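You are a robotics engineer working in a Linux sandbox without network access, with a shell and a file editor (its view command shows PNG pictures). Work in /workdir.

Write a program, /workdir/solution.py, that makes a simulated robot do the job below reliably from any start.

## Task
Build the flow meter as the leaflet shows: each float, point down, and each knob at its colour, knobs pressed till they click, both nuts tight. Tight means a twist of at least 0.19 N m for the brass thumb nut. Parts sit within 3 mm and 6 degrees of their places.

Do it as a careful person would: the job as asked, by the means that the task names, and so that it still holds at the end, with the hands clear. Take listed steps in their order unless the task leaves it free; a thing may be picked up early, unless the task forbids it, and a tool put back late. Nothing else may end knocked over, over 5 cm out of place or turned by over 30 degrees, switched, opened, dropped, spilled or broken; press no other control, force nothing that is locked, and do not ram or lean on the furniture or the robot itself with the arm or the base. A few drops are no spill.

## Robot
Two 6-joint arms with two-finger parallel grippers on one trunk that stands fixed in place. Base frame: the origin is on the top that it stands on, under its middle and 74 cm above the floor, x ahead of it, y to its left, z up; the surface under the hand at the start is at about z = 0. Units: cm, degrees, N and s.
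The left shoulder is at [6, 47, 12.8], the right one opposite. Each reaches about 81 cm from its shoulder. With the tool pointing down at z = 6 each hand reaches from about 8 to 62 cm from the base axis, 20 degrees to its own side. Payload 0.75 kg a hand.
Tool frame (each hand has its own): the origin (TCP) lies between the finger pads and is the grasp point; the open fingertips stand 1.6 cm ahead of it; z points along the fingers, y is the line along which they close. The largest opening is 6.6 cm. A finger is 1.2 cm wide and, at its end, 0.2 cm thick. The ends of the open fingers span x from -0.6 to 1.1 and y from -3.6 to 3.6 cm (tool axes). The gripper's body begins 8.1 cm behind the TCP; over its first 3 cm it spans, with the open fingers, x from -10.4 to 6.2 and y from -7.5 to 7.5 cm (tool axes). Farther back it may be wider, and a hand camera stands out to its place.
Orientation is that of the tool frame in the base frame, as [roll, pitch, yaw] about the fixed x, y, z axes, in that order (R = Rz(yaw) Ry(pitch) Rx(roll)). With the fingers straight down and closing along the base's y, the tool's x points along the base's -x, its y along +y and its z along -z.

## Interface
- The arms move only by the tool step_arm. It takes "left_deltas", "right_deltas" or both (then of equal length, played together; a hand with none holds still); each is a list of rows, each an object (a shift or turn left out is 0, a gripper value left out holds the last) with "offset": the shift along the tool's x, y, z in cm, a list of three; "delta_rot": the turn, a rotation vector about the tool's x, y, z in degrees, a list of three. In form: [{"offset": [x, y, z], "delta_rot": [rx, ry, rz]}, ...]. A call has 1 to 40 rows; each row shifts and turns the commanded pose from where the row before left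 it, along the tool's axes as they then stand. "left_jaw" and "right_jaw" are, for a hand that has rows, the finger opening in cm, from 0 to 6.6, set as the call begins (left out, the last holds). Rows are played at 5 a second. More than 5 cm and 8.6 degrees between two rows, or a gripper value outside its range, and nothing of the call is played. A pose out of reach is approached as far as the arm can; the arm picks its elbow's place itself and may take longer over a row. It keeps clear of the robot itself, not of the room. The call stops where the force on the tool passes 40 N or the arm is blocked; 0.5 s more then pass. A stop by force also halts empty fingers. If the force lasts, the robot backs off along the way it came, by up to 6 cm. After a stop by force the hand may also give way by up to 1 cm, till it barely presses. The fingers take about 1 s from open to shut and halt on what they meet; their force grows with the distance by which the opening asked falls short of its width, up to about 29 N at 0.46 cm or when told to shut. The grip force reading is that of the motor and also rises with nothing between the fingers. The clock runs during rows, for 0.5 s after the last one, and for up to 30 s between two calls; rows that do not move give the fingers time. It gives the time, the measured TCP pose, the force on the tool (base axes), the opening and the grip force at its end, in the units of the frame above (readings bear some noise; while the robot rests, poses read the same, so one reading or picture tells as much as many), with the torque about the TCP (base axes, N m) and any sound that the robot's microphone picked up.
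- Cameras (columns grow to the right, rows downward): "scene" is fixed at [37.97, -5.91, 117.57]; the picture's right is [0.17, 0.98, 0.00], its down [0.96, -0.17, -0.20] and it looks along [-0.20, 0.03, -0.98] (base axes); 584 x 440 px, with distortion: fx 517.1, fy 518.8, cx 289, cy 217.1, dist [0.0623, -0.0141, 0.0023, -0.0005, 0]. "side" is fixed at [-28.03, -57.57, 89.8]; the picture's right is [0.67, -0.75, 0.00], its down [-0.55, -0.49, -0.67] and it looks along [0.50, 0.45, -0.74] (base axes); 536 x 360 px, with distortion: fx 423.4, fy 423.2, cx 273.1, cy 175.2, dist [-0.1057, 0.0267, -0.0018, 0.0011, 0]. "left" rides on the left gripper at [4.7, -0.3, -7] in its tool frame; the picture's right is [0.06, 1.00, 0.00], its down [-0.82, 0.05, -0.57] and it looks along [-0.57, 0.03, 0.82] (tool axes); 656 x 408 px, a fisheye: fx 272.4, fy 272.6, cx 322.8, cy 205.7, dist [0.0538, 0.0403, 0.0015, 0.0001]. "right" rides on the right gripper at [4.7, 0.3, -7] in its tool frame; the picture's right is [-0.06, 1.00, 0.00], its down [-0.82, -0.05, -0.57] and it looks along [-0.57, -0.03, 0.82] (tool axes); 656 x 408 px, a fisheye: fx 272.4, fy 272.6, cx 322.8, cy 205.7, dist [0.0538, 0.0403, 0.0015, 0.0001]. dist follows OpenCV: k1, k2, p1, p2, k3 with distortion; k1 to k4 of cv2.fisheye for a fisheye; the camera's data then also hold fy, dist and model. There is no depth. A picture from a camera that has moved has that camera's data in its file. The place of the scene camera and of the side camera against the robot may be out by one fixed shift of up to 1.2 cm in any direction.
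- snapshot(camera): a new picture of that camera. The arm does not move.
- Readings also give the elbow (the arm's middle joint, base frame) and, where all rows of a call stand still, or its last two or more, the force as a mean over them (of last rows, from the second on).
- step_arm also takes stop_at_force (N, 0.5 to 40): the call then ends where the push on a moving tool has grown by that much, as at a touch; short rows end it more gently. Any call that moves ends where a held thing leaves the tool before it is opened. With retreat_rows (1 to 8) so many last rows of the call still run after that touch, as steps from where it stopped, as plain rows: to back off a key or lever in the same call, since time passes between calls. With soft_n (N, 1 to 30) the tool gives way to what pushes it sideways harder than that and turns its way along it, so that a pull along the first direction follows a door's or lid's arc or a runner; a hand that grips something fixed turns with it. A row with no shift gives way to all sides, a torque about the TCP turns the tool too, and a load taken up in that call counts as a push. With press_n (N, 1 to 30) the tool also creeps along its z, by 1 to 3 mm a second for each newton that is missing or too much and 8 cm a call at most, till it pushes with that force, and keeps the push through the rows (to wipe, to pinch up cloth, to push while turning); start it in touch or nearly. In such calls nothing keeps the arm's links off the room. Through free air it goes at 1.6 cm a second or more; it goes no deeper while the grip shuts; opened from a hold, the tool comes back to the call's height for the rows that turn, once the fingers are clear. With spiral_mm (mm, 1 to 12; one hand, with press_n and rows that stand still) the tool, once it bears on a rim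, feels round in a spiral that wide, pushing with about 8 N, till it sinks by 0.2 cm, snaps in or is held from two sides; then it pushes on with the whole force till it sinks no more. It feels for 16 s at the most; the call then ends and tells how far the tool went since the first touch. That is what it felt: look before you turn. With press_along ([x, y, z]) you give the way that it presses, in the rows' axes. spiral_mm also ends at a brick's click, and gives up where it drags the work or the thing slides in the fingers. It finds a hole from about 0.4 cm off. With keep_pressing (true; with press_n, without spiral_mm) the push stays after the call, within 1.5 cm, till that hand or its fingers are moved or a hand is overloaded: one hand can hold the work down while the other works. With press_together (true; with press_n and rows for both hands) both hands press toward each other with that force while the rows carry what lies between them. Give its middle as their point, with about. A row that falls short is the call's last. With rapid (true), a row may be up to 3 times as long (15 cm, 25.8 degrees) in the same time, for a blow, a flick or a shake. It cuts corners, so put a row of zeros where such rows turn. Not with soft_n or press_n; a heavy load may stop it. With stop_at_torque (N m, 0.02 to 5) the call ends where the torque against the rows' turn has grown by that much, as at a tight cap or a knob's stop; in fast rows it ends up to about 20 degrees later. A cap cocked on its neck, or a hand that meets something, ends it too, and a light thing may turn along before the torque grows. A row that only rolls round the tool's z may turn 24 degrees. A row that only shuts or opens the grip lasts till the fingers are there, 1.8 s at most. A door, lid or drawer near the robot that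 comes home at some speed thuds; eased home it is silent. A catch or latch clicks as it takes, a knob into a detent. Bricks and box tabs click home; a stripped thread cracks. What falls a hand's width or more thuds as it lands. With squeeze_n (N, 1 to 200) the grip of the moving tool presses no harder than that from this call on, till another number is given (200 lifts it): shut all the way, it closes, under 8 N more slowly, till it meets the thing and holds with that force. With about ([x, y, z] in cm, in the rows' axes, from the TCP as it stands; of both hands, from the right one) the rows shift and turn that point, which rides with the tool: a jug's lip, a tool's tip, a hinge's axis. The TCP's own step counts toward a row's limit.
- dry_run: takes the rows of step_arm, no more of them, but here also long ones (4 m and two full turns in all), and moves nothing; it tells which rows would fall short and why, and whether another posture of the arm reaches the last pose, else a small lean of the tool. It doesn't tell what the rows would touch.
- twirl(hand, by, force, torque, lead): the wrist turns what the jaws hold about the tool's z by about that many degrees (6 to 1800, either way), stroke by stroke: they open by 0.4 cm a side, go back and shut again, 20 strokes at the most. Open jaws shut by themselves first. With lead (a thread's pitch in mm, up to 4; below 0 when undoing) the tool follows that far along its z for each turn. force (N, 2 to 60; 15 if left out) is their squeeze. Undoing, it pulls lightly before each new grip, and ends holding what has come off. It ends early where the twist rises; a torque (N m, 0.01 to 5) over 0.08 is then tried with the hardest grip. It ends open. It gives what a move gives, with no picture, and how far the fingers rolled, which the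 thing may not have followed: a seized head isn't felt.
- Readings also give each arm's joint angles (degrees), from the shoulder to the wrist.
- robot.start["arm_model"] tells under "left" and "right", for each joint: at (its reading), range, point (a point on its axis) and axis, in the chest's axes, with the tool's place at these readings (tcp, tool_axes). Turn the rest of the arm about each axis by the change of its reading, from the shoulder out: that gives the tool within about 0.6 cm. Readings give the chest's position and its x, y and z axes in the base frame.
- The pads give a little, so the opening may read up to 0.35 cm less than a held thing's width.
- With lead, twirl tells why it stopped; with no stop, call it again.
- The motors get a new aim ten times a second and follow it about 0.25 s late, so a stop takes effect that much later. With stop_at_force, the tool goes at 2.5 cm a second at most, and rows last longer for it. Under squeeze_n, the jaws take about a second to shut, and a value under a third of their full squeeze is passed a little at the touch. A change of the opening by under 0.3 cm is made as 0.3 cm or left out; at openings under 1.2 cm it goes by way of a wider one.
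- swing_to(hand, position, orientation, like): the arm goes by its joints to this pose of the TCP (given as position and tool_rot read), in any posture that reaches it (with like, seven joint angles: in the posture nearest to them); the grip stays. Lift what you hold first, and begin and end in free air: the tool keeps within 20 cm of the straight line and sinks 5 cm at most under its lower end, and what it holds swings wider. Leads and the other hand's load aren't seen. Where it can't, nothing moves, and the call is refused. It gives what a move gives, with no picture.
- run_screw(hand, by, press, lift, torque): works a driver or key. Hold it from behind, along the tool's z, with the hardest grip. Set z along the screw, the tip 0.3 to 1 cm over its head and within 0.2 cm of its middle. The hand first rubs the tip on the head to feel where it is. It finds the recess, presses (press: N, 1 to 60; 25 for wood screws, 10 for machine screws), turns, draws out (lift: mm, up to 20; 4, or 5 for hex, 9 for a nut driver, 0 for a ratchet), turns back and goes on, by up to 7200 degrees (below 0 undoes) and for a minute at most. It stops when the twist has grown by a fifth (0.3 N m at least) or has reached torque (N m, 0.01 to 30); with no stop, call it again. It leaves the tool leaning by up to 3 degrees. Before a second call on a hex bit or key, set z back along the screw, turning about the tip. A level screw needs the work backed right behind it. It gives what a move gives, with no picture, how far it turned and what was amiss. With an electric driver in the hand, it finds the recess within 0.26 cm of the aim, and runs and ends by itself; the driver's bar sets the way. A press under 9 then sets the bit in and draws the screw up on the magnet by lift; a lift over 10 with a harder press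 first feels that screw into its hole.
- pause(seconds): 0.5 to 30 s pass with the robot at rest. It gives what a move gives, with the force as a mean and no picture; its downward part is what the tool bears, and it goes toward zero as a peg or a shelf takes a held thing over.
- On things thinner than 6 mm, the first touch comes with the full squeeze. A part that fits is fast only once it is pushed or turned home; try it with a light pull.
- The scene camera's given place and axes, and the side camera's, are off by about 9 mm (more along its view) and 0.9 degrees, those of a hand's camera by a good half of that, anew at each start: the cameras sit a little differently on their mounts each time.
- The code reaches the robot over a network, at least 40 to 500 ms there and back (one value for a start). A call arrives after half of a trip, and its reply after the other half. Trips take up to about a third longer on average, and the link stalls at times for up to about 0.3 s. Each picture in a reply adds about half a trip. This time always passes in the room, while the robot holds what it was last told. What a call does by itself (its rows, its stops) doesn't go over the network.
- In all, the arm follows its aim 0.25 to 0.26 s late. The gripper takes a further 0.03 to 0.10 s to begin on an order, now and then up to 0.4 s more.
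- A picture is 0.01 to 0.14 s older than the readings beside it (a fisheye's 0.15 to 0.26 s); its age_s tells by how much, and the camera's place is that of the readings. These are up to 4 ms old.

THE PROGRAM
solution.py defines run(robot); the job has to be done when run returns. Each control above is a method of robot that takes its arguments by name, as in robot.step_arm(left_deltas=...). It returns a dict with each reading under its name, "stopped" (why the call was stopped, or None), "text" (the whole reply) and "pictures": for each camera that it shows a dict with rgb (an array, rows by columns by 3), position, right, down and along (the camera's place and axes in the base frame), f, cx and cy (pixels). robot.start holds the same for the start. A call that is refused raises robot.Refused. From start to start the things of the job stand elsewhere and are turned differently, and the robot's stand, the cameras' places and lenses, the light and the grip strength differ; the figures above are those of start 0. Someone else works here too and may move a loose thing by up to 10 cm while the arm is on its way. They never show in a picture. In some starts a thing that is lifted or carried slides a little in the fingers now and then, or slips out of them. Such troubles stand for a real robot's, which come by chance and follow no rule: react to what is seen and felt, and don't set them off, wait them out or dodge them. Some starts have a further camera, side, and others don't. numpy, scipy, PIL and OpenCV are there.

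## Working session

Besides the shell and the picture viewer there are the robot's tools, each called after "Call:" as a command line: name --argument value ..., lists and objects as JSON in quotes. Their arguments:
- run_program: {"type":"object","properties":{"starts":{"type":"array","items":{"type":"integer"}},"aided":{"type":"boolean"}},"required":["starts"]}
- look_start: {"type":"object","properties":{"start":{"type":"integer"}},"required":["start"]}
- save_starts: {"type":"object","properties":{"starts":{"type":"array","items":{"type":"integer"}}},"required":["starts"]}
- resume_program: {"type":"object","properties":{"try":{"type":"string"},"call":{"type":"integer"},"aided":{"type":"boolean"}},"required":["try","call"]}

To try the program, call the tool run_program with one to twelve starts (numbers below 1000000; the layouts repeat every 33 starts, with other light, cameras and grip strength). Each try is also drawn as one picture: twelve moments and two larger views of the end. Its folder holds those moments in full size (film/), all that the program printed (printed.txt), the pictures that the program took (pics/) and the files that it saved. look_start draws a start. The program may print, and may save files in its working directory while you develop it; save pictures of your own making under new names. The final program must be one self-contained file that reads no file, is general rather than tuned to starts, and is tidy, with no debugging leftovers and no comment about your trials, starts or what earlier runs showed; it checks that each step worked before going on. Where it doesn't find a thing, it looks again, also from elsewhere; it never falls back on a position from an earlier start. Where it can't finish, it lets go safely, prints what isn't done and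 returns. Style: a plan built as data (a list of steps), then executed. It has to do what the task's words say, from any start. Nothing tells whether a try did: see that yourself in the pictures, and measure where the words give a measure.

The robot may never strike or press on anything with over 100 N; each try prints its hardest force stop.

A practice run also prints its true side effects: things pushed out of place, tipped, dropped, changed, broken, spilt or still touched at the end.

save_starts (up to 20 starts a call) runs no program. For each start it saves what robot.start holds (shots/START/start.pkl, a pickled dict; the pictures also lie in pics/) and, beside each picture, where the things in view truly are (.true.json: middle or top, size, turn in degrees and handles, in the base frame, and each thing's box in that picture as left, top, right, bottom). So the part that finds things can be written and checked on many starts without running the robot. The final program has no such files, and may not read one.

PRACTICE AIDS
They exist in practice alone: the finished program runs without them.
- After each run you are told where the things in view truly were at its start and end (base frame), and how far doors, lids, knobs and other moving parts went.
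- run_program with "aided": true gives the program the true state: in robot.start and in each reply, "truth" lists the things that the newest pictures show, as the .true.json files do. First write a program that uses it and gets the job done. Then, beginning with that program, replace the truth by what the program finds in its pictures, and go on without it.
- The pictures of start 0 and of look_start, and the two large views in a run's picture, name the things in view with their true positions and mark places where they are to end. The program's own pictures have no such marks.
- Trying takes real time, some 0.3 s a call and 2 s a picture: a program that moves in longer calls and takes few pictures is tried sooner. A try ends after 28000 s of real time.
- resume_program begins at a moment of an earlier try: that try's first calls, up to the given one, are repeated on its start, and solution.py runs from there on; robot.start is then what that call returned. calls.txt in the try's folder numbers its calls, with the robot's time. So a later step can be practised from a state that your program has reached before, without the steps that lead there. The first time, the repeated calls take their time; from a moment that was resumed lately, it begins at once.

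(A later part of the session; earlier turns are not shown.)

```bash
cd /workdir && cat src/35_shapes.py src/40_models.py src/45_fit.py
```

```text
# ---------------------------------------------------------------- the things

# Weights of red, green and blue whose sum is higher inside an edge than outside; ANY takes any contrast.
ANY = np.zeros(3)
BRIGHT = np.array([0.3, 0.4, 0.3])
GREY = np.array([0.8, -1.4, 0.6])
PAINTS = {"red": np.array([1, -0.7, -0.3]), "yellow": np.array([0.5, 0.5, -1]), "blue": np.array([-0.8, -0.2, 1])}


def ring(x, y, z, radius, paint, count=20):
    """Samples of an edge, in rows of point, tangent, outward direction and paint."""
    out = turn(Z, (np.arange(count) + 0.5) * 360 / count) @ X
    return np.hstack([(x, y, z) + radius * out, np.cross(Z, out), out, np.tile(paint, (count, 1))])


def band(z, radius, count):
    """Samples of both edges of a thin dark line round a turned part."""
    edges = [ring(0, 0, z + 0.04 * side, radius, -BRIGHT, count) for side in (1, -1)]
    edges[0][:, 6:9], edges[1][:, 6:9] = Z, -Z
    return np.vstack(edges)


def line(a, b, outward, paint, count):
    along = np.subtract(b, a)
    points = a + along * (np.arange(count)[:, None] + 0.5) / count
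    return np.hstack([points, np.tile([*unit(along), *outward, *paint], (count, 1))])


def rectangle(x0, x1, y0, y1, z, paint, corner=0.3, spacing=0.7):
    across, along = int((x1 - x0) / spacing) + 1, int((y1 - y0) / spacing) + 1
    return np.vstack(
        [line((x, y0 + corner, z), (x, y1 - corner, z), s * X, paint, along) for x, s in ((x0, -1), (x1, 1))]
        + [line((x0 + corner, y, z), (x1 - corner, y, z), s * Y, paint, across) for y, s in ((y0, -1), (y1, 1))])


@dataclass(eq=False)
class Shape:
    """What a thing fills, and the edges that show it.

    A part also has a paint that sets its outline off, a tint by which it is
    searched for, and holds: the points at which the pads may take it. A
    turned part has a profile of (z, radius) points; the others are blocks.
    """
    name: str
    solids: list
    edges: np.ndarray = field(default_factory=lambda: np.zeros((0, 12)))
    paint: np.ndarray = None
    tint: str = None
    holds: tuple = ()
    profile: np.ndarray = None
    is_clear: bool = False

    @property
    def height(self):
        return max(solid[2] + solid[5] for solid in self.solids)

    @property
    def width(self):
        return 2 * max(solid[3] for solid in self.solids)

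    @property
    def is_round(self):
        return self.profile is not None

    @property
    def middle(self):
        return self.height / 2 * Z

    @cached_property
    def lying(self):
        """The poses in which the part can rest on its side, with its middle over the origin."""
        z, r = self.profile.T if self.is_round else ((0, self.height), (self.width / 2,) * 2)
        corners = np.float32([*zip(z, r), *zip(z, np.negative(r))])
        hull = cv2.convexHull(corners)[:, 0]
        poses = []
        for a, b in zip(hull, np.roll(hull, -1, 0)):
            axial, radial = unit(b - a)[::-1] * [1, -1]
            if norm(b - a) > 0.8 and radial > 0.5:
                R = turn(Y, np.degrees(np.arccos(-axial)))
                poses.append(pose(-(R @ self.middle) * [1, 1, 0] + (axial * a[0] + radial * a[1]) * Z, R))
        return poses

    def outline(self, eye):
        """The edge samples that face an eye at this point of the thing's frame."""
        edges = self.edges
        if not self.is_clear:
            edges = edges[~hidden(Solids([(pose(), self.solids)]), edges[:, :3], eye, -0.04)]
        if self.paint is None:
            return edges
        if not self.is_round:
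            return np.vstack([edges, self.block_silhouette(eye)])
        rim = self.silhouette(eye)
        beside = rim[:, :3] + 0.08 * rim[:, 6:9]
        ray = beside[:, None] + unit(beside - eye)[:, None] * np.arange(-5, 5, 0.1)[:, None]
        radius = np.interp(ray[..., 2], *self.profile.T, left=-1, right=-1)
        return np.vstack([edges, rim[~(norm(ray[..., :2], axis=-1) < radius).any(1)]])

    def block_silhouette(self, eye):
        middle, half, axes = np.array(self.solids[0][:3]), np.array(self.solids[0][3:6]), np.eye(3)
        rows = [np.zeros((0, 12))]
        for a, b in itertools.combinations(range(3), 2):
            along = max(half[3 - a - b] - 0.4, 0.05) * axes[3 - a - b]
            for s, t in itertools.product((1, -1), repeat=2):
                if (s * (eye - middle)[a] > half[a]) != (t * (eye - middle)[b] > half[b]):
                    out = s * axes[a] + t * axes[b]
                    corner = middle + half * out
                    rows.append(line(corner - along, corner + along, out, self.paint, int(4 * along.max()) + 1))
        return np.vstack(rows)

    def silhouette(self, eye):
        z, r = np.vstack([(self.profile[0, 0], 0), self.profile, (self.profile[-1, 0], 0)]).T
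        normals = unit(np.stack([np.diff(z), -np.diff(r)], -1))
        bearing, far = np.degrees(np.arctan2(eye[1], eye[0])), np.hypot(*eye[:2]) + 1e-6
        rows = []
        for k, (radial, axial) in enumerate(normals):
            cosine = (r[k] - axial * (eye[2] - z[k]) / max(radial, 1e-9)) / far
            if radial > 0.1 and abs(cosine) < 1:
                for side in (1, -1):
                    out = turn(Z, bearing + side * np.degrees(np.arccos(cosine))) @ X
                    rows.append(line(r[k] * out + z[k] * Z, r[k + 1] * out + z[k + 1] * Z, radial * out + axial * Z,
                                     self.paint, int(3.5 * (z[k + 1] - z[k]) ** 0.8) + 1))
            if k:
                corner = ring(0, 0, z[k], r[k], self.paint, int(10 + 22 * r[k]))
                faces = [n[0] * corner[:, 6:9] + n[1] * Z for n in normals[k - 1:k + 1]]
                facing = [(face * (eye - corner[:, :3])).sum(1) for face in faces]
                corner[:, 6:9] = unit(faces[0] * np.abs(facing[1])[:, None] + faces[1] * np.abs(facing[0])[:, None])
                rows.append(corner[facing[0] * facing[1] < 0])
        return np.vstack(rows)


def hidden(solids, points, eye, margin):
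    """Whether solids, grown by the margin, stand between the points and the eye."""
    if not len(points):
        return np.zeros(0, bool)
    steps = np.append(np.arange(0.3 + 3 * max(margin, 0), 6, 0.25), np.arange(6, 22, 0.45))
    ray = eye - points
    steps = np.minimum(steps, norm(ray, axis=1, keepdims=True))
    return (solids.distance(points[:, None] + unit(ray)[:, None] * steps[..., None], 1.0) < margin).any(1)


def turned(name, profile, paint, tint, holds, edges=(), is_clear=False):
    walls = zip(profile, profile[1:])
    solids = [post(0, 0, max(r0, r1), z0, z1) for (z0, r0), (z1, r1) in walls if z1 > z0]
    edges = np.vstack([np.zeros((0, 12)), *edges])
    return Shape(name, solids, edges, paint, tint, tuple((0, 0, z) for z in holds), np.array(profile, float), is_clear)


@dataclass(eq=False)
class Thing:
    shape: Shape
    pose: np.ndarray
    state: str = "fixed"  # or, of a part: racked, loose, held, placed, missing

    @property
    def middle(self):
        return apply(self.pose, self.shape.middle)


def solids_of(things):
    return Solids([(thing.pose, thing.shape.solids) for thing in things])


COLOUR_Y = {"red": 4.6, "yellow": 0.0, "blue": -4.6}
DECK, KNOB_DECK, KNOB_X, SLOT_X, ROD_Y, ROD_TOP = 3.5, 2.515, -4.2, 1.73, 8.6, 15.05
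PLATE_TOP = 11.8
WHITE = GREY + BRIGHT

METER = Shape(
    "meter",
    [block(-6.7, 3.4, -11.85, 11.85, 0, 0.6), block(-2, 2.8, -9.8, 9.8, 0, DECK), block(-6.2, -2, -7.2, 7.2, 0, KNOB_DECK)]
    + [post(KNOB_X, y, 0.3, KNOB_DECK, DECK + 0.5) for y in COLOUR_Y.values()]
    + [block(2.8, 5.0, y - 0.4, y + 0.4, 1.3, 2.5) for y in COLOUR_Y.values()]
    + [post(0, y, 0.3, DECK, ROD_TOP) for y in (ROD_Y, -ROD_Y)],
    np.vstack(
        [ring(KNOB_X, y, KNOB_DECK, radius, side * PAINTS[colour])
         for colour, y in COLOUR_Y.items() for radius, side in ((1.482, 1), (1.093, -1))]
        + [ring(0, y, DECK, 1.421, PAINTS[colour]) for colour, y in COLOUR_Y.items()]
        + [rectangle(-2, 2.805, -9.778, 9.778, DECK, BRIGHT),
           line((-6.183, -6.8, KNOB_DECK), (-6.183, 6.8, KNOB_DECK), -X, BRIGHT, 20)]
        + [line((-5.9, s * 7.16, KNOB_DECK), (-2.6, s * 7.16, KNOB_DECK), s * Y, BRIGHT, 6) for s in (1, -1)]))
METER_BLOCKS = Shape("meter without its foot plate", METER.solids[1:])

FINGERS = Shape("open fingers", [], np.vstack([
    line(np.multiply(a, mirror), np.multiply(b, mirror), np.multiply(outward, mirror), -BRIGHT, count)
    for mirror in ((1, 1, 1), (1, -1, 1)) for a, b, outward, count in (
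        ((0.70, 3.293, 1.5), (0.01, 3.290, 1.5), (0, -1, 0.3), 8),
        ((0.926, 3.658, 1.2), (1.544, 4.906, -1.8), (1, 0.3, 0.3), 18),
        ((-0.218, 3.321, 1.2), (-1.933, 3.800, -3.5), (-0.3, -1, 0), 18))]))

LEAFLET = Shape("leaflet", [block(0.55 * z - 0.2, 18, -21.4, 21.4, z, z + 3) for z in range(0, 27, 3)])

TUBE_RACK = Shape("tube rack", [block(-7.8, 2.2, -8.2, 8.2, 0, 2.4, 0.6)], np.vstack(
    [rectangle(-7.81, 2.21, -8.21, 8.21, 2.4, WHITE, 0.8)]
    + [ring(-5.8, y, 2.4, 0.685, -BRIGHT, 14) for y in (5.5, 0, -5.5)]))
SLEEVE_RACK = Shape("sleeve rack", [block(-5, 5, -10.4, 10.4, 0, 2.2, 0.6)], np.vstack(
    [rectangle(-5.01, 5.01, -10.42, 10.42, 2.2, WHITE, 0.8)]
    + [ring(-3.22, y, 2.2, 0.7, -BRIGHT, 14) for y in (4.4, 0, -4.4)]))

KNOBS = {colour: turned(colour + " knob", [(0, 1), (1.66, 1), (1.8, 0.86)], paint, colour, [1.1])
         for colour, paint in PAINTS.items()}
FLOATS = {colour: turned(colour + " float", [(0, 0.23), (0.5, 0.625), (2.13, 0.625), (2.2, 0.58)], paint, colour, [1.85])
          for colour, paint in PAINTS.items()}
STOPPER = turned("stopper", [(0, 0.67), (0.85, 0.67), (0.85, 1.15), (1.7, 1.15), (1.7, 0.43), (4.15, 0.42), (4.6, 0.32)],
                 WHITE, "light", [1.4, 3.3])
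NUT = turned("nut", [(0, 0.57), (0.45, 0.57), (0.45, 0.97), (1.4, 0.97)], PAINTS["yellow"], "yellow", [1.0],
             [ring(0, 0, 1.4, 0.32, -BRIGHT, 16), ring(0, 0, 1.4, 0.97, PAINTS["yellow"], 30)])
SLEEVE = turned("sleeve", [(0, 0.65), (8.5, 0.65)], ANY, "light", [7.2], [ring(0, 0, 8.5, 0.31, -BRIGHT, 12)])
TUBE = turned("tube", [(0, 1), (9, 1)], ANY, "light", [7.6],
              [band(4.5, 1.02, 10), band(7, 1.02, 24), ring(0, 0, 9, 0.71, -BRIGHT, 20)], is_clear=True)
PLATE = Shape("backing plate", [block(-0.2, 0.2, -7, 7, 0, 9.4)], paint=ANY, tint="light",
              holds=tuple((0, side * y, 8.75) for side in (1, -1) for y in (1.2, 1.6, 2.2, 3.1)))
BAR = Shape("head bar", [block(-2.2, 2.2, -9.8, 9.8, 0, 1.6)],
            np.vstack([ring(0, y, 1.6, 0.54, -BRIGHT, 12) for y in COLOUR_Y.values()]
                      + [ring(0, y, 1.6, 0.37, -BRIGHT, 10) for y in (ROD_Y, -ROD_Y)]),
            -BRIGHT, "dark", ((0, 0, 1.0),))

# What the racks always hold, and the holes in which a small part may stand.
RACKED = {TUBE_RACK: [(TUBE, flat(0, y, 0.6)) for y in (5.5, 0, -5.5)],
          SLEEVE_RACK: [(SLEEVE, flat(0, y, 0.65)) for y in (8.8, -8.8)] + [(PLATE, flat(3.8, 0, 0.6))]}
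HOLES = {TUBE_RACK: [(shape, flat(-5.8, y, 1.5)) for y in (5.5, 0, -5.5) for shape in FLOATS.values()],
         SLEEVE_RACK: [(STOPPER, flat(-3.2, y, 1.35)) for y in (4.4, 0, -4.4)]}
LOOSE = [*KNOBS.values(), *FLOATS.values(), STOPPER, STOPPER, STOPPER, NUT, NUT]


# ---------------------------------------------------------------- fitting edges to pictures

@dataclass
class Fit:
    pose: np.ndarray
    information: np.ndarray
    support: float
    count: float

    @property
    def score(self):
        """The share of the edges that were found, less where they are few."""
        return self.support * self.count / (self.count + 10)


UNSEEN = Fit(pose(), np.zeros((6, 6)), 0.0, 0.0)


def play_of(shift, turns, frame=pose()):
    """How far a thing may be off along and about the axes of a frame that rides on it, as a 6 x 6 matrix."""
    R = frame[:3, :3]
    carried = np.block([[R, np.radians(np.cross(frame[:3, 3], R.T).T)], [0 * R, R]])
    return carried * np.maximum(np.concatenate([np.broadcast_to(shift, 3), np.broadcast_to(turns, 3)]), 0.005)


def visible_edges(shape, where, view, hiders=None):
    to_camera = inverse(view.camera) @ where
    edges = shape.outline(inverse(to_camera)[:3, 3])
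    points = apply(to_camera, edges[:, :3])
    keep = view.within(view.pixels(points)) & (points[:, 2] > 0)
    edges, points = edges[keep], points[keep]
    if view.arm and shape is not FINGERS:
        edges = edges[~view.behind_fingers(points, 0.03)]
    if hiders is not None:
        edges = edges[~hidden(hiders, apply(where, edges[:, :3]), view.camera[:3, 3], 0.05)]
    return edges


def edge_pixels(edges, to_camera, view):
    """The samples' pixels, and the outward normals of their edges in the picture."""
    uv, ahead, out = (view.pixels(apply(to_camera, edges[:, :3] + 0.01 * step))
                      for step in (0, edges[:, 3:6], edges[:, 6:9]))
    normal = unit(ahead - uv)[:, ::-1] * [-1, 1]
    return uv, normal * np.sign((normal * (out - uv)).sum(1))[:, None]


def contrast(inside_less_outside, paint):
    any_kind = ~paint.any(-1)
    return np.where(any_kind, 0.6 * norm(inside_less_outside, axis=-1), (inside_less_outside * paint).sum(-1))


def find_edges(view, uv, normal, paint, reach):
    """How far along each normal an edge lies, and a weight for its strength."""
    steps = np.arange(-reach - 2, reach + 2.01, 0.25)
    image = view.rgb.astype(np.float32)
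    colours = sum(sample(image, (uv + k * normal[:, ::-1] * [-1, 1])[:, None] + steps[:, None] * normal[:, None],
                         cv2.INTER_CUBIC) for k in (-1, 0, 1)) / 3
    slope = contrast(-4 * ndimage.gaussian_filter1d(colours, 2.6, axis=1, order=1, mode="nearest"), paint[:, None])
    before, here, after, steps = slope[:, :-2], slope[:, 1:-1], slope[:, 2:], steps[1:-1]
    peak = (here > before) & (here >= after) & (here > 0) & (np.abs(steps) <= reach)
    best = np.where(peak, np.sqrt(np.abs(here)) * np.exp(-0.5 * (steps / reach)**2), -1).argmax(1)
    a, b, c, found = (values[np.arange(len(uv)), best] for values in (before, here, after, peak))
    offset = steps[best] + np.where(found, 0.125 * (a - c) / np.minimum(a - 2 * b + c, -1e-9), 0)
    grain = np.sqrt(np.where(paint.any(1), (paint @ view.grain * paint).sum(1), 0.36 * view.grain.trace()))
    return offset, found * np.clip((b - 2 * grain - 0.7) / (3 * grain + 2), 0, 1)


def refine(shape, start, sights, guess, spread, reaches):
    """Moves a pose till its edges lie on those of the pictures.

    Blur makes all edges seem a little farther in or out, which is a seventh unknown.
    """
    where, prior = start, np.diag([0, 0, 0, 0, 0, 0, 60.0])
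    prior[:6, :6] = np.linalg.inv(spread @ spread.T)
    for reach in reaches:
        slopes, offsets, strengths = [], [], []
        for view, camera, edges in sights:
            to_camera = inverse(camera) @ where
            uv, normal = edge_pixels(edges, to_camera, view)
            offset, strength = find_edges(view, uv, normal, edges[:, 9:], reach)
            moved = view.pixels(apply(to_camera, edges[:, None, :3] + 1e-3 * np.eye(3))) - uv[:, None]
            slope = 1e3 * (moved * normal[:, None]).sum(-1)
            slopes.append(np.column_stack([slope, np.radians(np.cross(edges[:, :3], slope)), np.ones(len(uv))]))
            offsets.append(offset)
            strengths.append(strength * view.within(uv))
        J, offset, strength = np.vstack(slopes), np.concatenate(offsets), np.concatenate(strengths)
        astray, step = np.append(twist_of(inverse(guess) @ where), 0), np.zeros(7)
        for width in (0.8, 0.6, 0.45, 0.4, 0.4):
            weight = strength / (1 + ((offset - J @ step) / (width * reach))**2)**2
            information = J.T @ (J * weight[:, None])
            step = np.linalg.solve(information + prior, J.T @ (weight * offset) - prior @ astray)
        where = where @ twist(step[:6])
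    agreement = strength / (1 + ((offset - J @ step) / 1.2)**2)**2
    shared = np.outer(information[6, :6], information[6, :6]) / (information[6, 6] + prior[6, 6])
    return Fit(where, information[:6, :6] - shared, agreement.mean(), agreement.sum())


def likely_poses(sights, guess, spread, tries):
    """Poses round the guess, best first, with the share of their edges that have contrast in the pictures."""
    steps = np.random.default_rng(0).normal(0, 1, (tries, 6))
    steps[0] = 0
    poses = guess @ twist(steps @ spread.T)
    scores = np.zeros(tries)
    for view, camera, edges in sights:
        edges = edges[::len(edges) // 90 + 1]
        normal = edge_pixels(edges, inverse(camera) @ guess, view)[1]
        uv = view.pixels(apply(inverse(camera) @ poses, edges[:, :3]))
        inside, outside = (sample(view.blurred, uv + side * normal).astype(np.float32) for side in (-1.8, 1.8))
        step = np.maximum(contrast(inside - outside, edges[:, 9:]), 0)
        scores += (np.tanh(step / 30) * view.within(uv)).mean(1) / len(sights)
    order = np.argsort(-scores)
    return poses[order], scores[order]


def sights_of(shape, where, views, hiders):
    sights = [(view, view.camera, visible_edges(shape, where, view, hiders)) for view in views]
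    return [sight for sight in sights if len(sight[2]) > 3]


def fit(shape, guess, views, spread, hiders=None, tries=0):
    """The pose of a thing, known beforehand within a spread (see play_of)."""
    sights = sights_of(shape, guess, views, hiders)
    if not sights:
        return UNSEEN
    starts = [guess, *likely_poses(sights, guess, spread, tries)[0][:3]] if tries else [guess]
    best = max((refine(shape, start, sights, guess, spread, (5, 3, 2)) for start in starts), key=lambda f: f.count)
    sights = sights_of(shape, best.pose, views, hiders)
    return refine(shape, best.pose, sights, guess, spread, (2.5, 1.6, 1.6)) if sights else UNSEEN
```

```bash
cd /workdir && cat src/50_search.py src/52_finder.py src/55_calibration.py src/60_bench.py
```

```text
# ---------------------------------------------------------------- searching the table

CELL = 0.3
CELL_X, CELL_Y = np.arange(-8, 62, CELL), np.arange(-64, 64, CELL)
HUES = {"red": (0.9, -0.12), "yellow": (0.18, -1.05), "blue": (-0.47, 0.51)}


def table_cells(z, stride=1):
    return np.stack(np.meshgrid(CELL_X[::stride], CELL_Y[::stride], [z], indexing="ij"), -1)[:, :, 0]


def sight_mask(view):
    """The pixels that show the room rather than the arm's own fingers."""
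    height, width = view.rgb.shape[:2]
    mask = np.uint8(view.within(np.stack(np.meshgrid(np.arange(width), np.arange(height)), -1)))
    if view.arm:
        levels = np.arange(FINGERTIP + 0.15, -7.5, -0.35)
        low, high, inner, outer = finger_section(levels)
        for side in (1, -1):
            corners = [np.stack([x, side * (view.opening / 2 + y), levels], -1)
                       for x in (low - 0.1, high + 0.1) for y in (inner - 0.1, outer + 0.1)]
            uv = view.pixels(apply(inverse(view.arm.mount), np.stack(corners, 1)))
            for a, b in zip(uv, uv[1:]):
                cv2.fillConvexPoly(mask, cv2.convexHull(np.vstack([a, b]).astype(np.int32)), 0)
    return mask


def covered(view, things):
    """The pixels that these things may fill."""
    mask = np.zeros(view.rgb.shape[:2], np.uint8)
    steps = np.stack(grid((-1, 0, 1), (-1, -0.5, 0, 0.5, 1), (-1, 1)), -1)
    for thing in things:
        for solid in np.array(thing.shape.solids):
            points = apply(inverse(view.camera) @ thing.pose, solid[:3] + steps * (solid[3:6] + 0.2))
            points = points[unit(points)[:, 2] > -0.1]
            if len(points) > 2:
                cv2.fillConvexPoly(mask, cv2.convexHull(view.pixels(points).astype(np.int32)), 1)
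    return mask > 0


def tints(view, mask):
    """Maps from 0 to 255 of how red, yellow, blue, light, dark and bare the pixels are, judged against the mat."""
    logs = np.log(cv2.GaussianBlur(view.rgb.astype(np.float32), (0, 0), 0.6) + 4)
    colours = np.dstack([logs[..., 0] - logs[..., 1], logs[..., 2] - logs[..., 1], logs[..., 1]])
    uv = view.project(table_cells(0, 4))
    mat = sample(colours, uv)[(sample(mask, uv, cv2.INTER_NEAREST) > 0) & view.within(uv)]
    mat = mat[mat[:, 2] > np.percentile(mat[:, 2], 15)]
    green = -mat[:, 0] - mat[:, 1]
    a, b, light = np.moveaxis(colours - np.median(mat[green > np.percentile(green, 55)], 0), -1, 0)
    maps = {}
    for colour, (u, v) in HUES.items():
        along, across = (a - 0.17) * u + (b - 0.12) * v, np.abs((a - 0.17) * v - (b - 0.12) * u)
        maps[colour] = np.clip((along - across) / (u * u + v * v) / 0.35, 0, 1) * (light > -1.7)
    greyish = np.clip((a + 0.5 * b) / 0.1 - 0.5, 0, 1)
    maps["light"] = greyish * np.clip(2.2 - np.hypot(a - 0.19, b - 0.06) / 0.09, 0, 1) * np.clip(light / 0.25 + 1.8, 0, 1)
    maps["dark"] = np.clip((-light - 0.3) / 0.2, 0, 1) * np.clip(3 - np.hypot(a - 0.17, b - 0.12) / 0.08, 0, 1)
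    maps["bare"] = np.clip(2 - np.hypot(a, 0.6 * b) / 0.06, 0, 1)
    return {name: np.uint8(255 * values) for name, values in maps.items()}


class Map:
    """The tints of several pictures, laid over each other on level planes."""

    def __init__(self, views):
        self.views = views
        self.masks = [sight_mask(view) for view in views]
        self.tints = [tints(view, mask) for view, mask in zip(views, self.masks)]

    def leave_out(self, things):
        for view, mask in zip(self.views, self.masks):
            mask[covered(view, things)] = 0

    def layers(self, z, *names):
        totals, weights = 0.0, 0.01
        for view, maps, mask in zip(self.views, self.tints, self.masks):
            points = apply(inverse(view.camera), table_cells(z)).astype(np.float32)
            uv = view.pixels(points)
            weight = sample(mask, uv, cv2.INTER_NEAREST) * (view.camera[2, 3] / norm(points, axis=-1))**4
            totals, weights = totals + weight * np.array([sample(maps[name], uv) for name in names]), weights + weight
        return (totals / weights / 255).astype(np.float32)

    def meter(self):
        """Finds the meter by its six coloured rings."""
        r = CELL * np.hypot(*np.mgrid[-8:9, -8:9])
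        band, around = np.exp(-((r - 1.3) / 0.25)**2), (r > 1.9) & (r < 2.3)
        kernel = band / band.sum() - around / around.sum()
        marks = [(np.sqrt(np.clip(cv2.filter2D(layer, -1, kernel), 0, 0.5)), x, y, 1 / 4.2)
                 for x, z in ((0, DECK), (KNOB_X, KNOB_DECK))
                 for layer, y in zip(self.layers(z, *COLOUR_Y), COLOUR_Y.values())]
        return best_places(marks, np.arange(-180, 180, 3))[0]

    def leaflet(self):
        """Finds the leaflet, which faces the robot, by where the mat ends at its foot."""
        bare = cv2.GaussianBlur(self.layers(0, "bare")[0], (0, 0), 1.0)
        marks = [(bare, x, y, -0.1 * x) for y in np.linspace(-20, 20, 17) for x in (-0.6, 0.6)]
        marks += [(bare, x, side * y, weight) for side in (1, -1) for x, y, weight in ((1, 22.5, 0.15), (1, 20, -0.15))]
        return best_places(marks, np.arange(-40, 41, 1.0))[0]

    def slab(self, shape, tint):
        """The likeliest poses of a rack or the bar, going by its flat top."""
        x, y, _, half_x, half_y = shape.solids[0][:5]
        top = cv2.GaussianBlur(self.layers(shape.height, tint)[0], (0, 0), 1.5)
        rim = rectangle(-half_x, half_x, -half_y, half_y, 0, ANY, spacing=2.8)
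        marks = [(top, *(edge[:2] + out * edge[6:8]), weight / len(rim))
                 for edge in rim for out, weight in ((-0.7, 1.0), (0.9, -0.7))]
        return [middle @ flat(0, 0, 0, yaw) @ pose((-x, -y, 0))
                for middle in best_places(marks, np.arange(-90, 90, 3), 3) for yaw in (0, 180)]

    def tint_inside(self, shape, where, views, hiders):
        """How much of a part's tint the pictures have just within its outline, from 0 to 1."""
        values = [0.0]
        for view, camera, edges in sights_of(shape, where, views, hiders):
            uv, normal = edge_pixels(edges, inverse(camera) @ where, view)
            values += list(sample(self.tints[self.views.index(view)][shape.tint], uv - 2 * normal) / 255)
        return np.mean(values)

    def blobs(self, tint, count):
        """The places of the strongest small patches of a tint."""
        layer = self.layers(1.3, tint)[0]
        patch = cv2.GaussianBlur(layer, (0, 0), 1.6) - 0.8 * cv2.GaussianBlur(layer, (0, 0), 7)
        return [np.array([CELL_X[i], CELL_Y[j], 0]) for i, j in peaks(patch, 1.2, count) if patch[i, j] > 0.1]


def peaks(scores, apart, count):
    """The cells of the highest scores that are each the highest within a distance."""
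    i, j = np.nonzero(scores == ndimage.maximum_filter(scores, 2 * int(apart / CELL) + 1))
    return [(i[k], j[k]) for k in np.argsort(-scores[i, j])[:count]]


def best_places(marks, yaws, count=1):
    """The poses at which marks (a layer, x, y and a weight each) sum highest."""
    size, pad = (len(CELL_X), len(CELL_Y)), 90
    padded = {id(layer): np.pad(layer, pad, mode="edge") for layer, *_ in marks}
    scores, turns = np.full(size, -np.inf), np.zeros(size)
    for yaw in yaws:
        R = turn(Z, yaw)[:2, :2]
        total = np.zeros(size, np.float32)
        for layer, x, y, weight in marks:
            i, j = np.rint(R @ (x, y) / CELL).astype(int) + pad
            total += np.float32(weight) * padded[id(layer)][i:i + size[0], j:j + size[1]]
        turns[total > scores] = yaw
        scores = np.maximum(scores, total)
    return [flat(CELL_X[i], CELL_Y[j], 0, turns[i, j]) for i, j in peaks(scores, 3, count)]


# ---------------------------------------------------------------- finding the parts

def resting_play(shape, where, shift, turns):
    """How far a part that rests on something may be off: along the table, and about the vertical."""
    upright = where[2, 2] > 0.99
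    rocking = 0.3 if upright else turns / 2
    yawing = 0 if shape.is_round and upright else turns
    return play_of((shift, shift, 0.06), (rocking, rocking, yawing), pose(shape.middle, where[:3, :3].T))


def best_fit(shape, guesses, views, hiders, shift=0.45, turns=12):
    """The best fit of a resting part, begun from the most promising of these poses."""
    promise = []
    for guess in guesses:
        sights = sights_of(shape, guess, views, hiders)
        if sights:
            poses, scores = likely_poses(sights, guess, resting_play(shape, guess, shift, turns), 250)
            promise.append((scores[0], poses[0]))
    fits = [fit(shape, where, views, resting_play(shape, where, shift / 2, turns / 2), hiders)
            for _, where in sorted(promise, key=lambda pair: -pair[0])[:1 + len(guesses) // 8]]
    return max(fits, key=lambda found: found.score, default=UNSEEN)


def find_parts(survey, shapes, standing, seats):
    """Poses for as many of these shapes as the pictures show, apart from the things known to stand there."""
    hiders = solids_of(standing)
    sought = [shape.tint for shape in shapes]
    spots = {tint: survey.blobs(tint, 4 + sought.count(tint)) for tint in set(sought)}
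    options = []

    def consider(shape, guesses, **leeway):
        views = nearest_views(survey.views, apply(guesses[0], shape.middle), 3)
        found = best_fit(shape, guesses, views, hiders, **leeway)
        if found.support > 0.55 and survey.tint_inside(shape, found.pose, views, hiders) > 0.35:
            options.append((shape, found))

    def choose():
        chosen, wanted = [], list(shapes)
        for shape, found in sorted(options, key=lambda option: -option[1].score * (6 + option[1].pose[2, 2])):
            thing = Thing(shape, found.pose, "loose")
            if shape in wanted and all(norm(thing.middle - other.middle) > 1.2 for other, _ in chosen):
                chosen.append((thing, found))
                wanted.remove(shape)
        return chosen

    holes = [(shape, rack.pose @ hole) for rack in standing for shape, hole in HOLES.get(rack.shape, ())]
    for shape in dict.fromkeys(shapes):
        for where in (where for kind, where in [*holes, *seats] if kind is shape):
            consider(shape, [where], shift=0.1)
        for spot in spots[shape.tint]:
            consider(shape, [pose(spot + floor_at(spot, standing) * Z)])
    sure = [thing for thing, found in choose() if found.support > 0.68]
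    for shape in dict.fromkeys(shapes):
        if sum(thing.shape is shape for thing in sure) < shapes.count(shape):
            for spot in spots[shape.tint]:
                if all(norm((thing.middle - spot)[:2]) > 1.2 for thing in sure):
                    consider(shape, [flat(*spot[:2], floor_at(spot, standing), yaw) @ rest
                                     for rest in shape.lying for yaw in range(0, 360, 30)], shift=0.6)
    return choose()


def floor_at(spot, standing):
    """The height of the top on which a part at this spot would rest."""
    heights = np.arange(0.05, 4, 0.1)
    return 0.1 * np.sum(solids_of(standing).distance(spot * [1, 1, 0] + heights[:, None] * Z, 1.0) < 0)


# ---------------------------------------------------------------- calibration

# Of the joints' readings, the camera's mount and the shoulder's place.
LIKELY_ERRORS = np.array([[3.0] * 6, [0.7] * 6, [0.4, 0.4, 0.2, 0.2, 0.2, 0.01]])


@dataclass
class Sighting:
    """A landmark's pose in a camera's frame, with weights that tell how well each direction is known."""
    view: View
    landmark: Thing
    pose: np.ndarray
    weights: np.ndarray


def sighting(view, landmark, found):
    floor = np.diag(np.square([0.02, 0.02, 0.02, 0.08, 0.08, 0.08]))
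    information = found.information @ np.linalg.inv(np.eye(6) + floor @ found.information)
    sizes, axes = np.linalg.eigh((information + information.T) / 2)
    return Sighting(view, landmark, inverse(view.camera) @ found.pose, (axes * np.sqrt(np.maximum(sizes, 0))).T)


def mount_from_fingers(arm, views):
    """The camera's pose on the gripper, as the open fingers in its pictures show it, or None."""
    still = [copy.copy(view) for view in views]
    for view in still:
        view.read_joints, view.known = views[0].read_joints, views[0].known
    along = unit(arm.mount[:3, 3])
    found = max((fit(FINGERS, still[0].tool @ pose(far * along), still, play_of(0.5, 0.5), tries=4000)
                 for far in (-2, -1, 0, 1, 2)), key=lambda f: f.count)
    found = max(found, fit(FINGERS, found.pose, still, play_of(0.3, 0.5), tries=4000), key=lambda f: f.count)
    return inverse(found.pose) @ still[0].camera if found.support > 0.55 else None


def calibrate(arms, sightings):
    """Finds the arms' errors, the cameras' mounts and the landmarks' poses that agree with the sightings."""
    landmarks = list(dict.fromkeys(s.landmark for s in sightings))
    groups = [[s for s in sightings if s.view.arm is arm] for arm in arms]

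    def adopt(values):
        hands, places = values[:18 * len(arms)].reshape(-1, 3, 6), values[18 * len(arms):].reshape(-1, 4)
        for arm, (offsets, mount, foot) in zip(arms, hands):
            arm.offsets, arm.mount = offsets, arm.given_mount @ twist(mount)
            arm.misplaced = pose(arm.shoulder) @ twist(foot) @ pose(-arm.shoulder)
        for thing, place in zip(landmarks, places):
            thing.pose = flat(*place)
        return hands, places

    def misfit(values):
        hands, places = adopt(values)
        terms = [places[:, 2] / 0.06, (hands / LIKELY_ERRORS).ravel()]
        for arm, group in zip(arms, groups):
            if arm.seen_mount is not None:
                terms.append(twist_of(arm.mount @ inverse(arm.seen_mount)) / [0.08, 0.025, 0.08, 0.4, 0.4, 0.4])
            if group:
                cameras = arm.tool_at(np.array([s.view.read_joints for s in group]) + arm.offsets) @ arm.mount
                seen = cameras @ np.array([s.pose for s in group])
                astray = twist_of(inverse(seen) @ np.array([s.landmark.pose for s in group]))
                terms.append((np.array([s.weights for s in group]) @ astray[..., None]).ravel())
        return np.concatenate(terms)

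    start = [[*arm.offsets, *twist_of(inverse(arm.given_mount) @ arm.mount),
              *twist_of(pose(-arm.shoulder) @ arm.misplaced @ pose(arm.shoulder))] for arm in arms]
    start += [[*thing.pose[:3, 3], yaw_of(thing.pose)] for thing in landmarks]
    values = np.concatenate(start)
    for width in (300, 100, 30, 10, 5, 3, 3, 3):
        here = misfit(values)
        slopes = np.array([misfit(values + 1e-4 * step) - here for step in np.eye(len(values))]).T / 1e-4
        weights = 1 / np.hypot(1, here / width)
        values -= np.linalg.lstsq(slopes * weights[:, None], here * weights, rcond=None)[0]
    return np.mean(np.minimum(np.abs(misfit(values)), 5))


# ---------------------------------------------------------------- the bench

def furniture(arms):
    """The table, the camera's pole and the arms' eight-sided feet."""
    table = Shape("table", [block(-60, 120, -120, 120, -20, 0)])
    pole = Shape("pole", [post(0, 0, 5.8, 0, 7), post(0, 0, 3.8, 0, 20), post(0, 0, 2.6, 0, 90)])
    plate = Shape("foot plate", [block(-10.2, 10.2, -4.2, 4.2, 0, 1.5), block(-4.2, 4.2, -10.2, 10.2, 0, 1.5)])
    foot = Shape("foot", [post(0, 0, 7, 0, 8), post(0, 0, 6, 0, 17), block(-20, -6, -5.5, 5.5, 0, 8)])
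    return [Thing(table, pose()), Thing(pole, pose())] + [
        Thing(shape, flat(*arm.shoulder[:2], 0, yaw)) for arm in arms for shape, yaw in ((plate, 0), (plate, 45), (foot, 0))]


UNEXPLORED = [Thing(Shape("parts", [block(12, 60, -40, 40, 0, 16.5)]), pose()),
              Thing(Shape("leaflet", [block(0, 10, -40, 50, 0, 32)]), pose((37, 0, 0), turn(Y, 28)))]

# What may stand anywhere on the mat without having been seen there.
CLUTTER = Thing(Shape("clutter", [block(-10, 62, -64, 64, 0, 3)]), pose())


class Bench:
    """The two arms, and what is known of the things round them."""

    def __init__(self, robot):
        self.robot = robot
        self.arms = [Arm(robot, side) for side in ("left", "right")]
        self.fixed = furniture(self.arms)
        self.things = list(UNEXPLORED)
        self.meter = None
        self.chance = np.random.default_rng(0)

    def other(self, arm):
        return self.arms[1 - self.arms.index(arm)]

    def look(self, arm):
        arm.rest()
        self.other(arm).read(arm.reply)
        return View(self.robot.snapshot(camera=arm.side)["pictures"][arm.side], arm)

    def standing(self, *left_out):
        return [thing for thing in self.things if thing.state not in ("held", "missing") and thing not in left_out]

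    def space(self, arm, balls, left_out=(), idle=None, added=()):
        """The arm's room; idle gives the other arm's joint angles, if not those that it has now."""
        other = self.other(arm)
        middles, radii = arm_balls(other, other.joints if idle is None else idle, COARSE_HAND)
        bulk = Thing(Shape("arm", [post(x, y, r, z - r, z + r) for (x, y, z), r in zip(middles, radii)]), pose())
        return Space(arm, solids_of([*self.fixed, bulk, *self.standing(*left_out), *added]), balls)

    def balls(self, arm):
        """Balls in the tool's frame that fill the hand and what it holds."""
        held = [filling(arm.load.part.shape, arm.load.pose)] if arm.load else []
        return np.vstack([hand_balls(arm.opening), *held])

    def travel(self, arm, goal, jaw=None):
        """Takes the arm, with what it holds, to these joint angles by a free way."""
        balls = self.balls(arm) if jaw is None else np.vstack([self.balls(arm), hand_balls(jaw)])
        arm.follow(self.space(arm, balls, added=[CLUTTER]).route(arm.joints, goal), jaw, eased=True)

    def park(self, arm):
        if np.abs(arm.joints - parked(arm)).max() > 4:
            self.travel(arm, parked(arm), WIDE_OPEN)


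def overhead(arm, inward, radius, height, lean=0):
    """Joint angles that hold the tool at a bearing and distance from the shoulder."""
    bearing = -inward * arm.outward
    place = arm.shoulder * [1, 1, 0] + radius * turn(Z, bearing) @ X + height * Z
    return arm.joints_for(pose(place, downward(bearing, lean)))


def parked(arm):
    return overhead(arm, -10, 24, 26)
```

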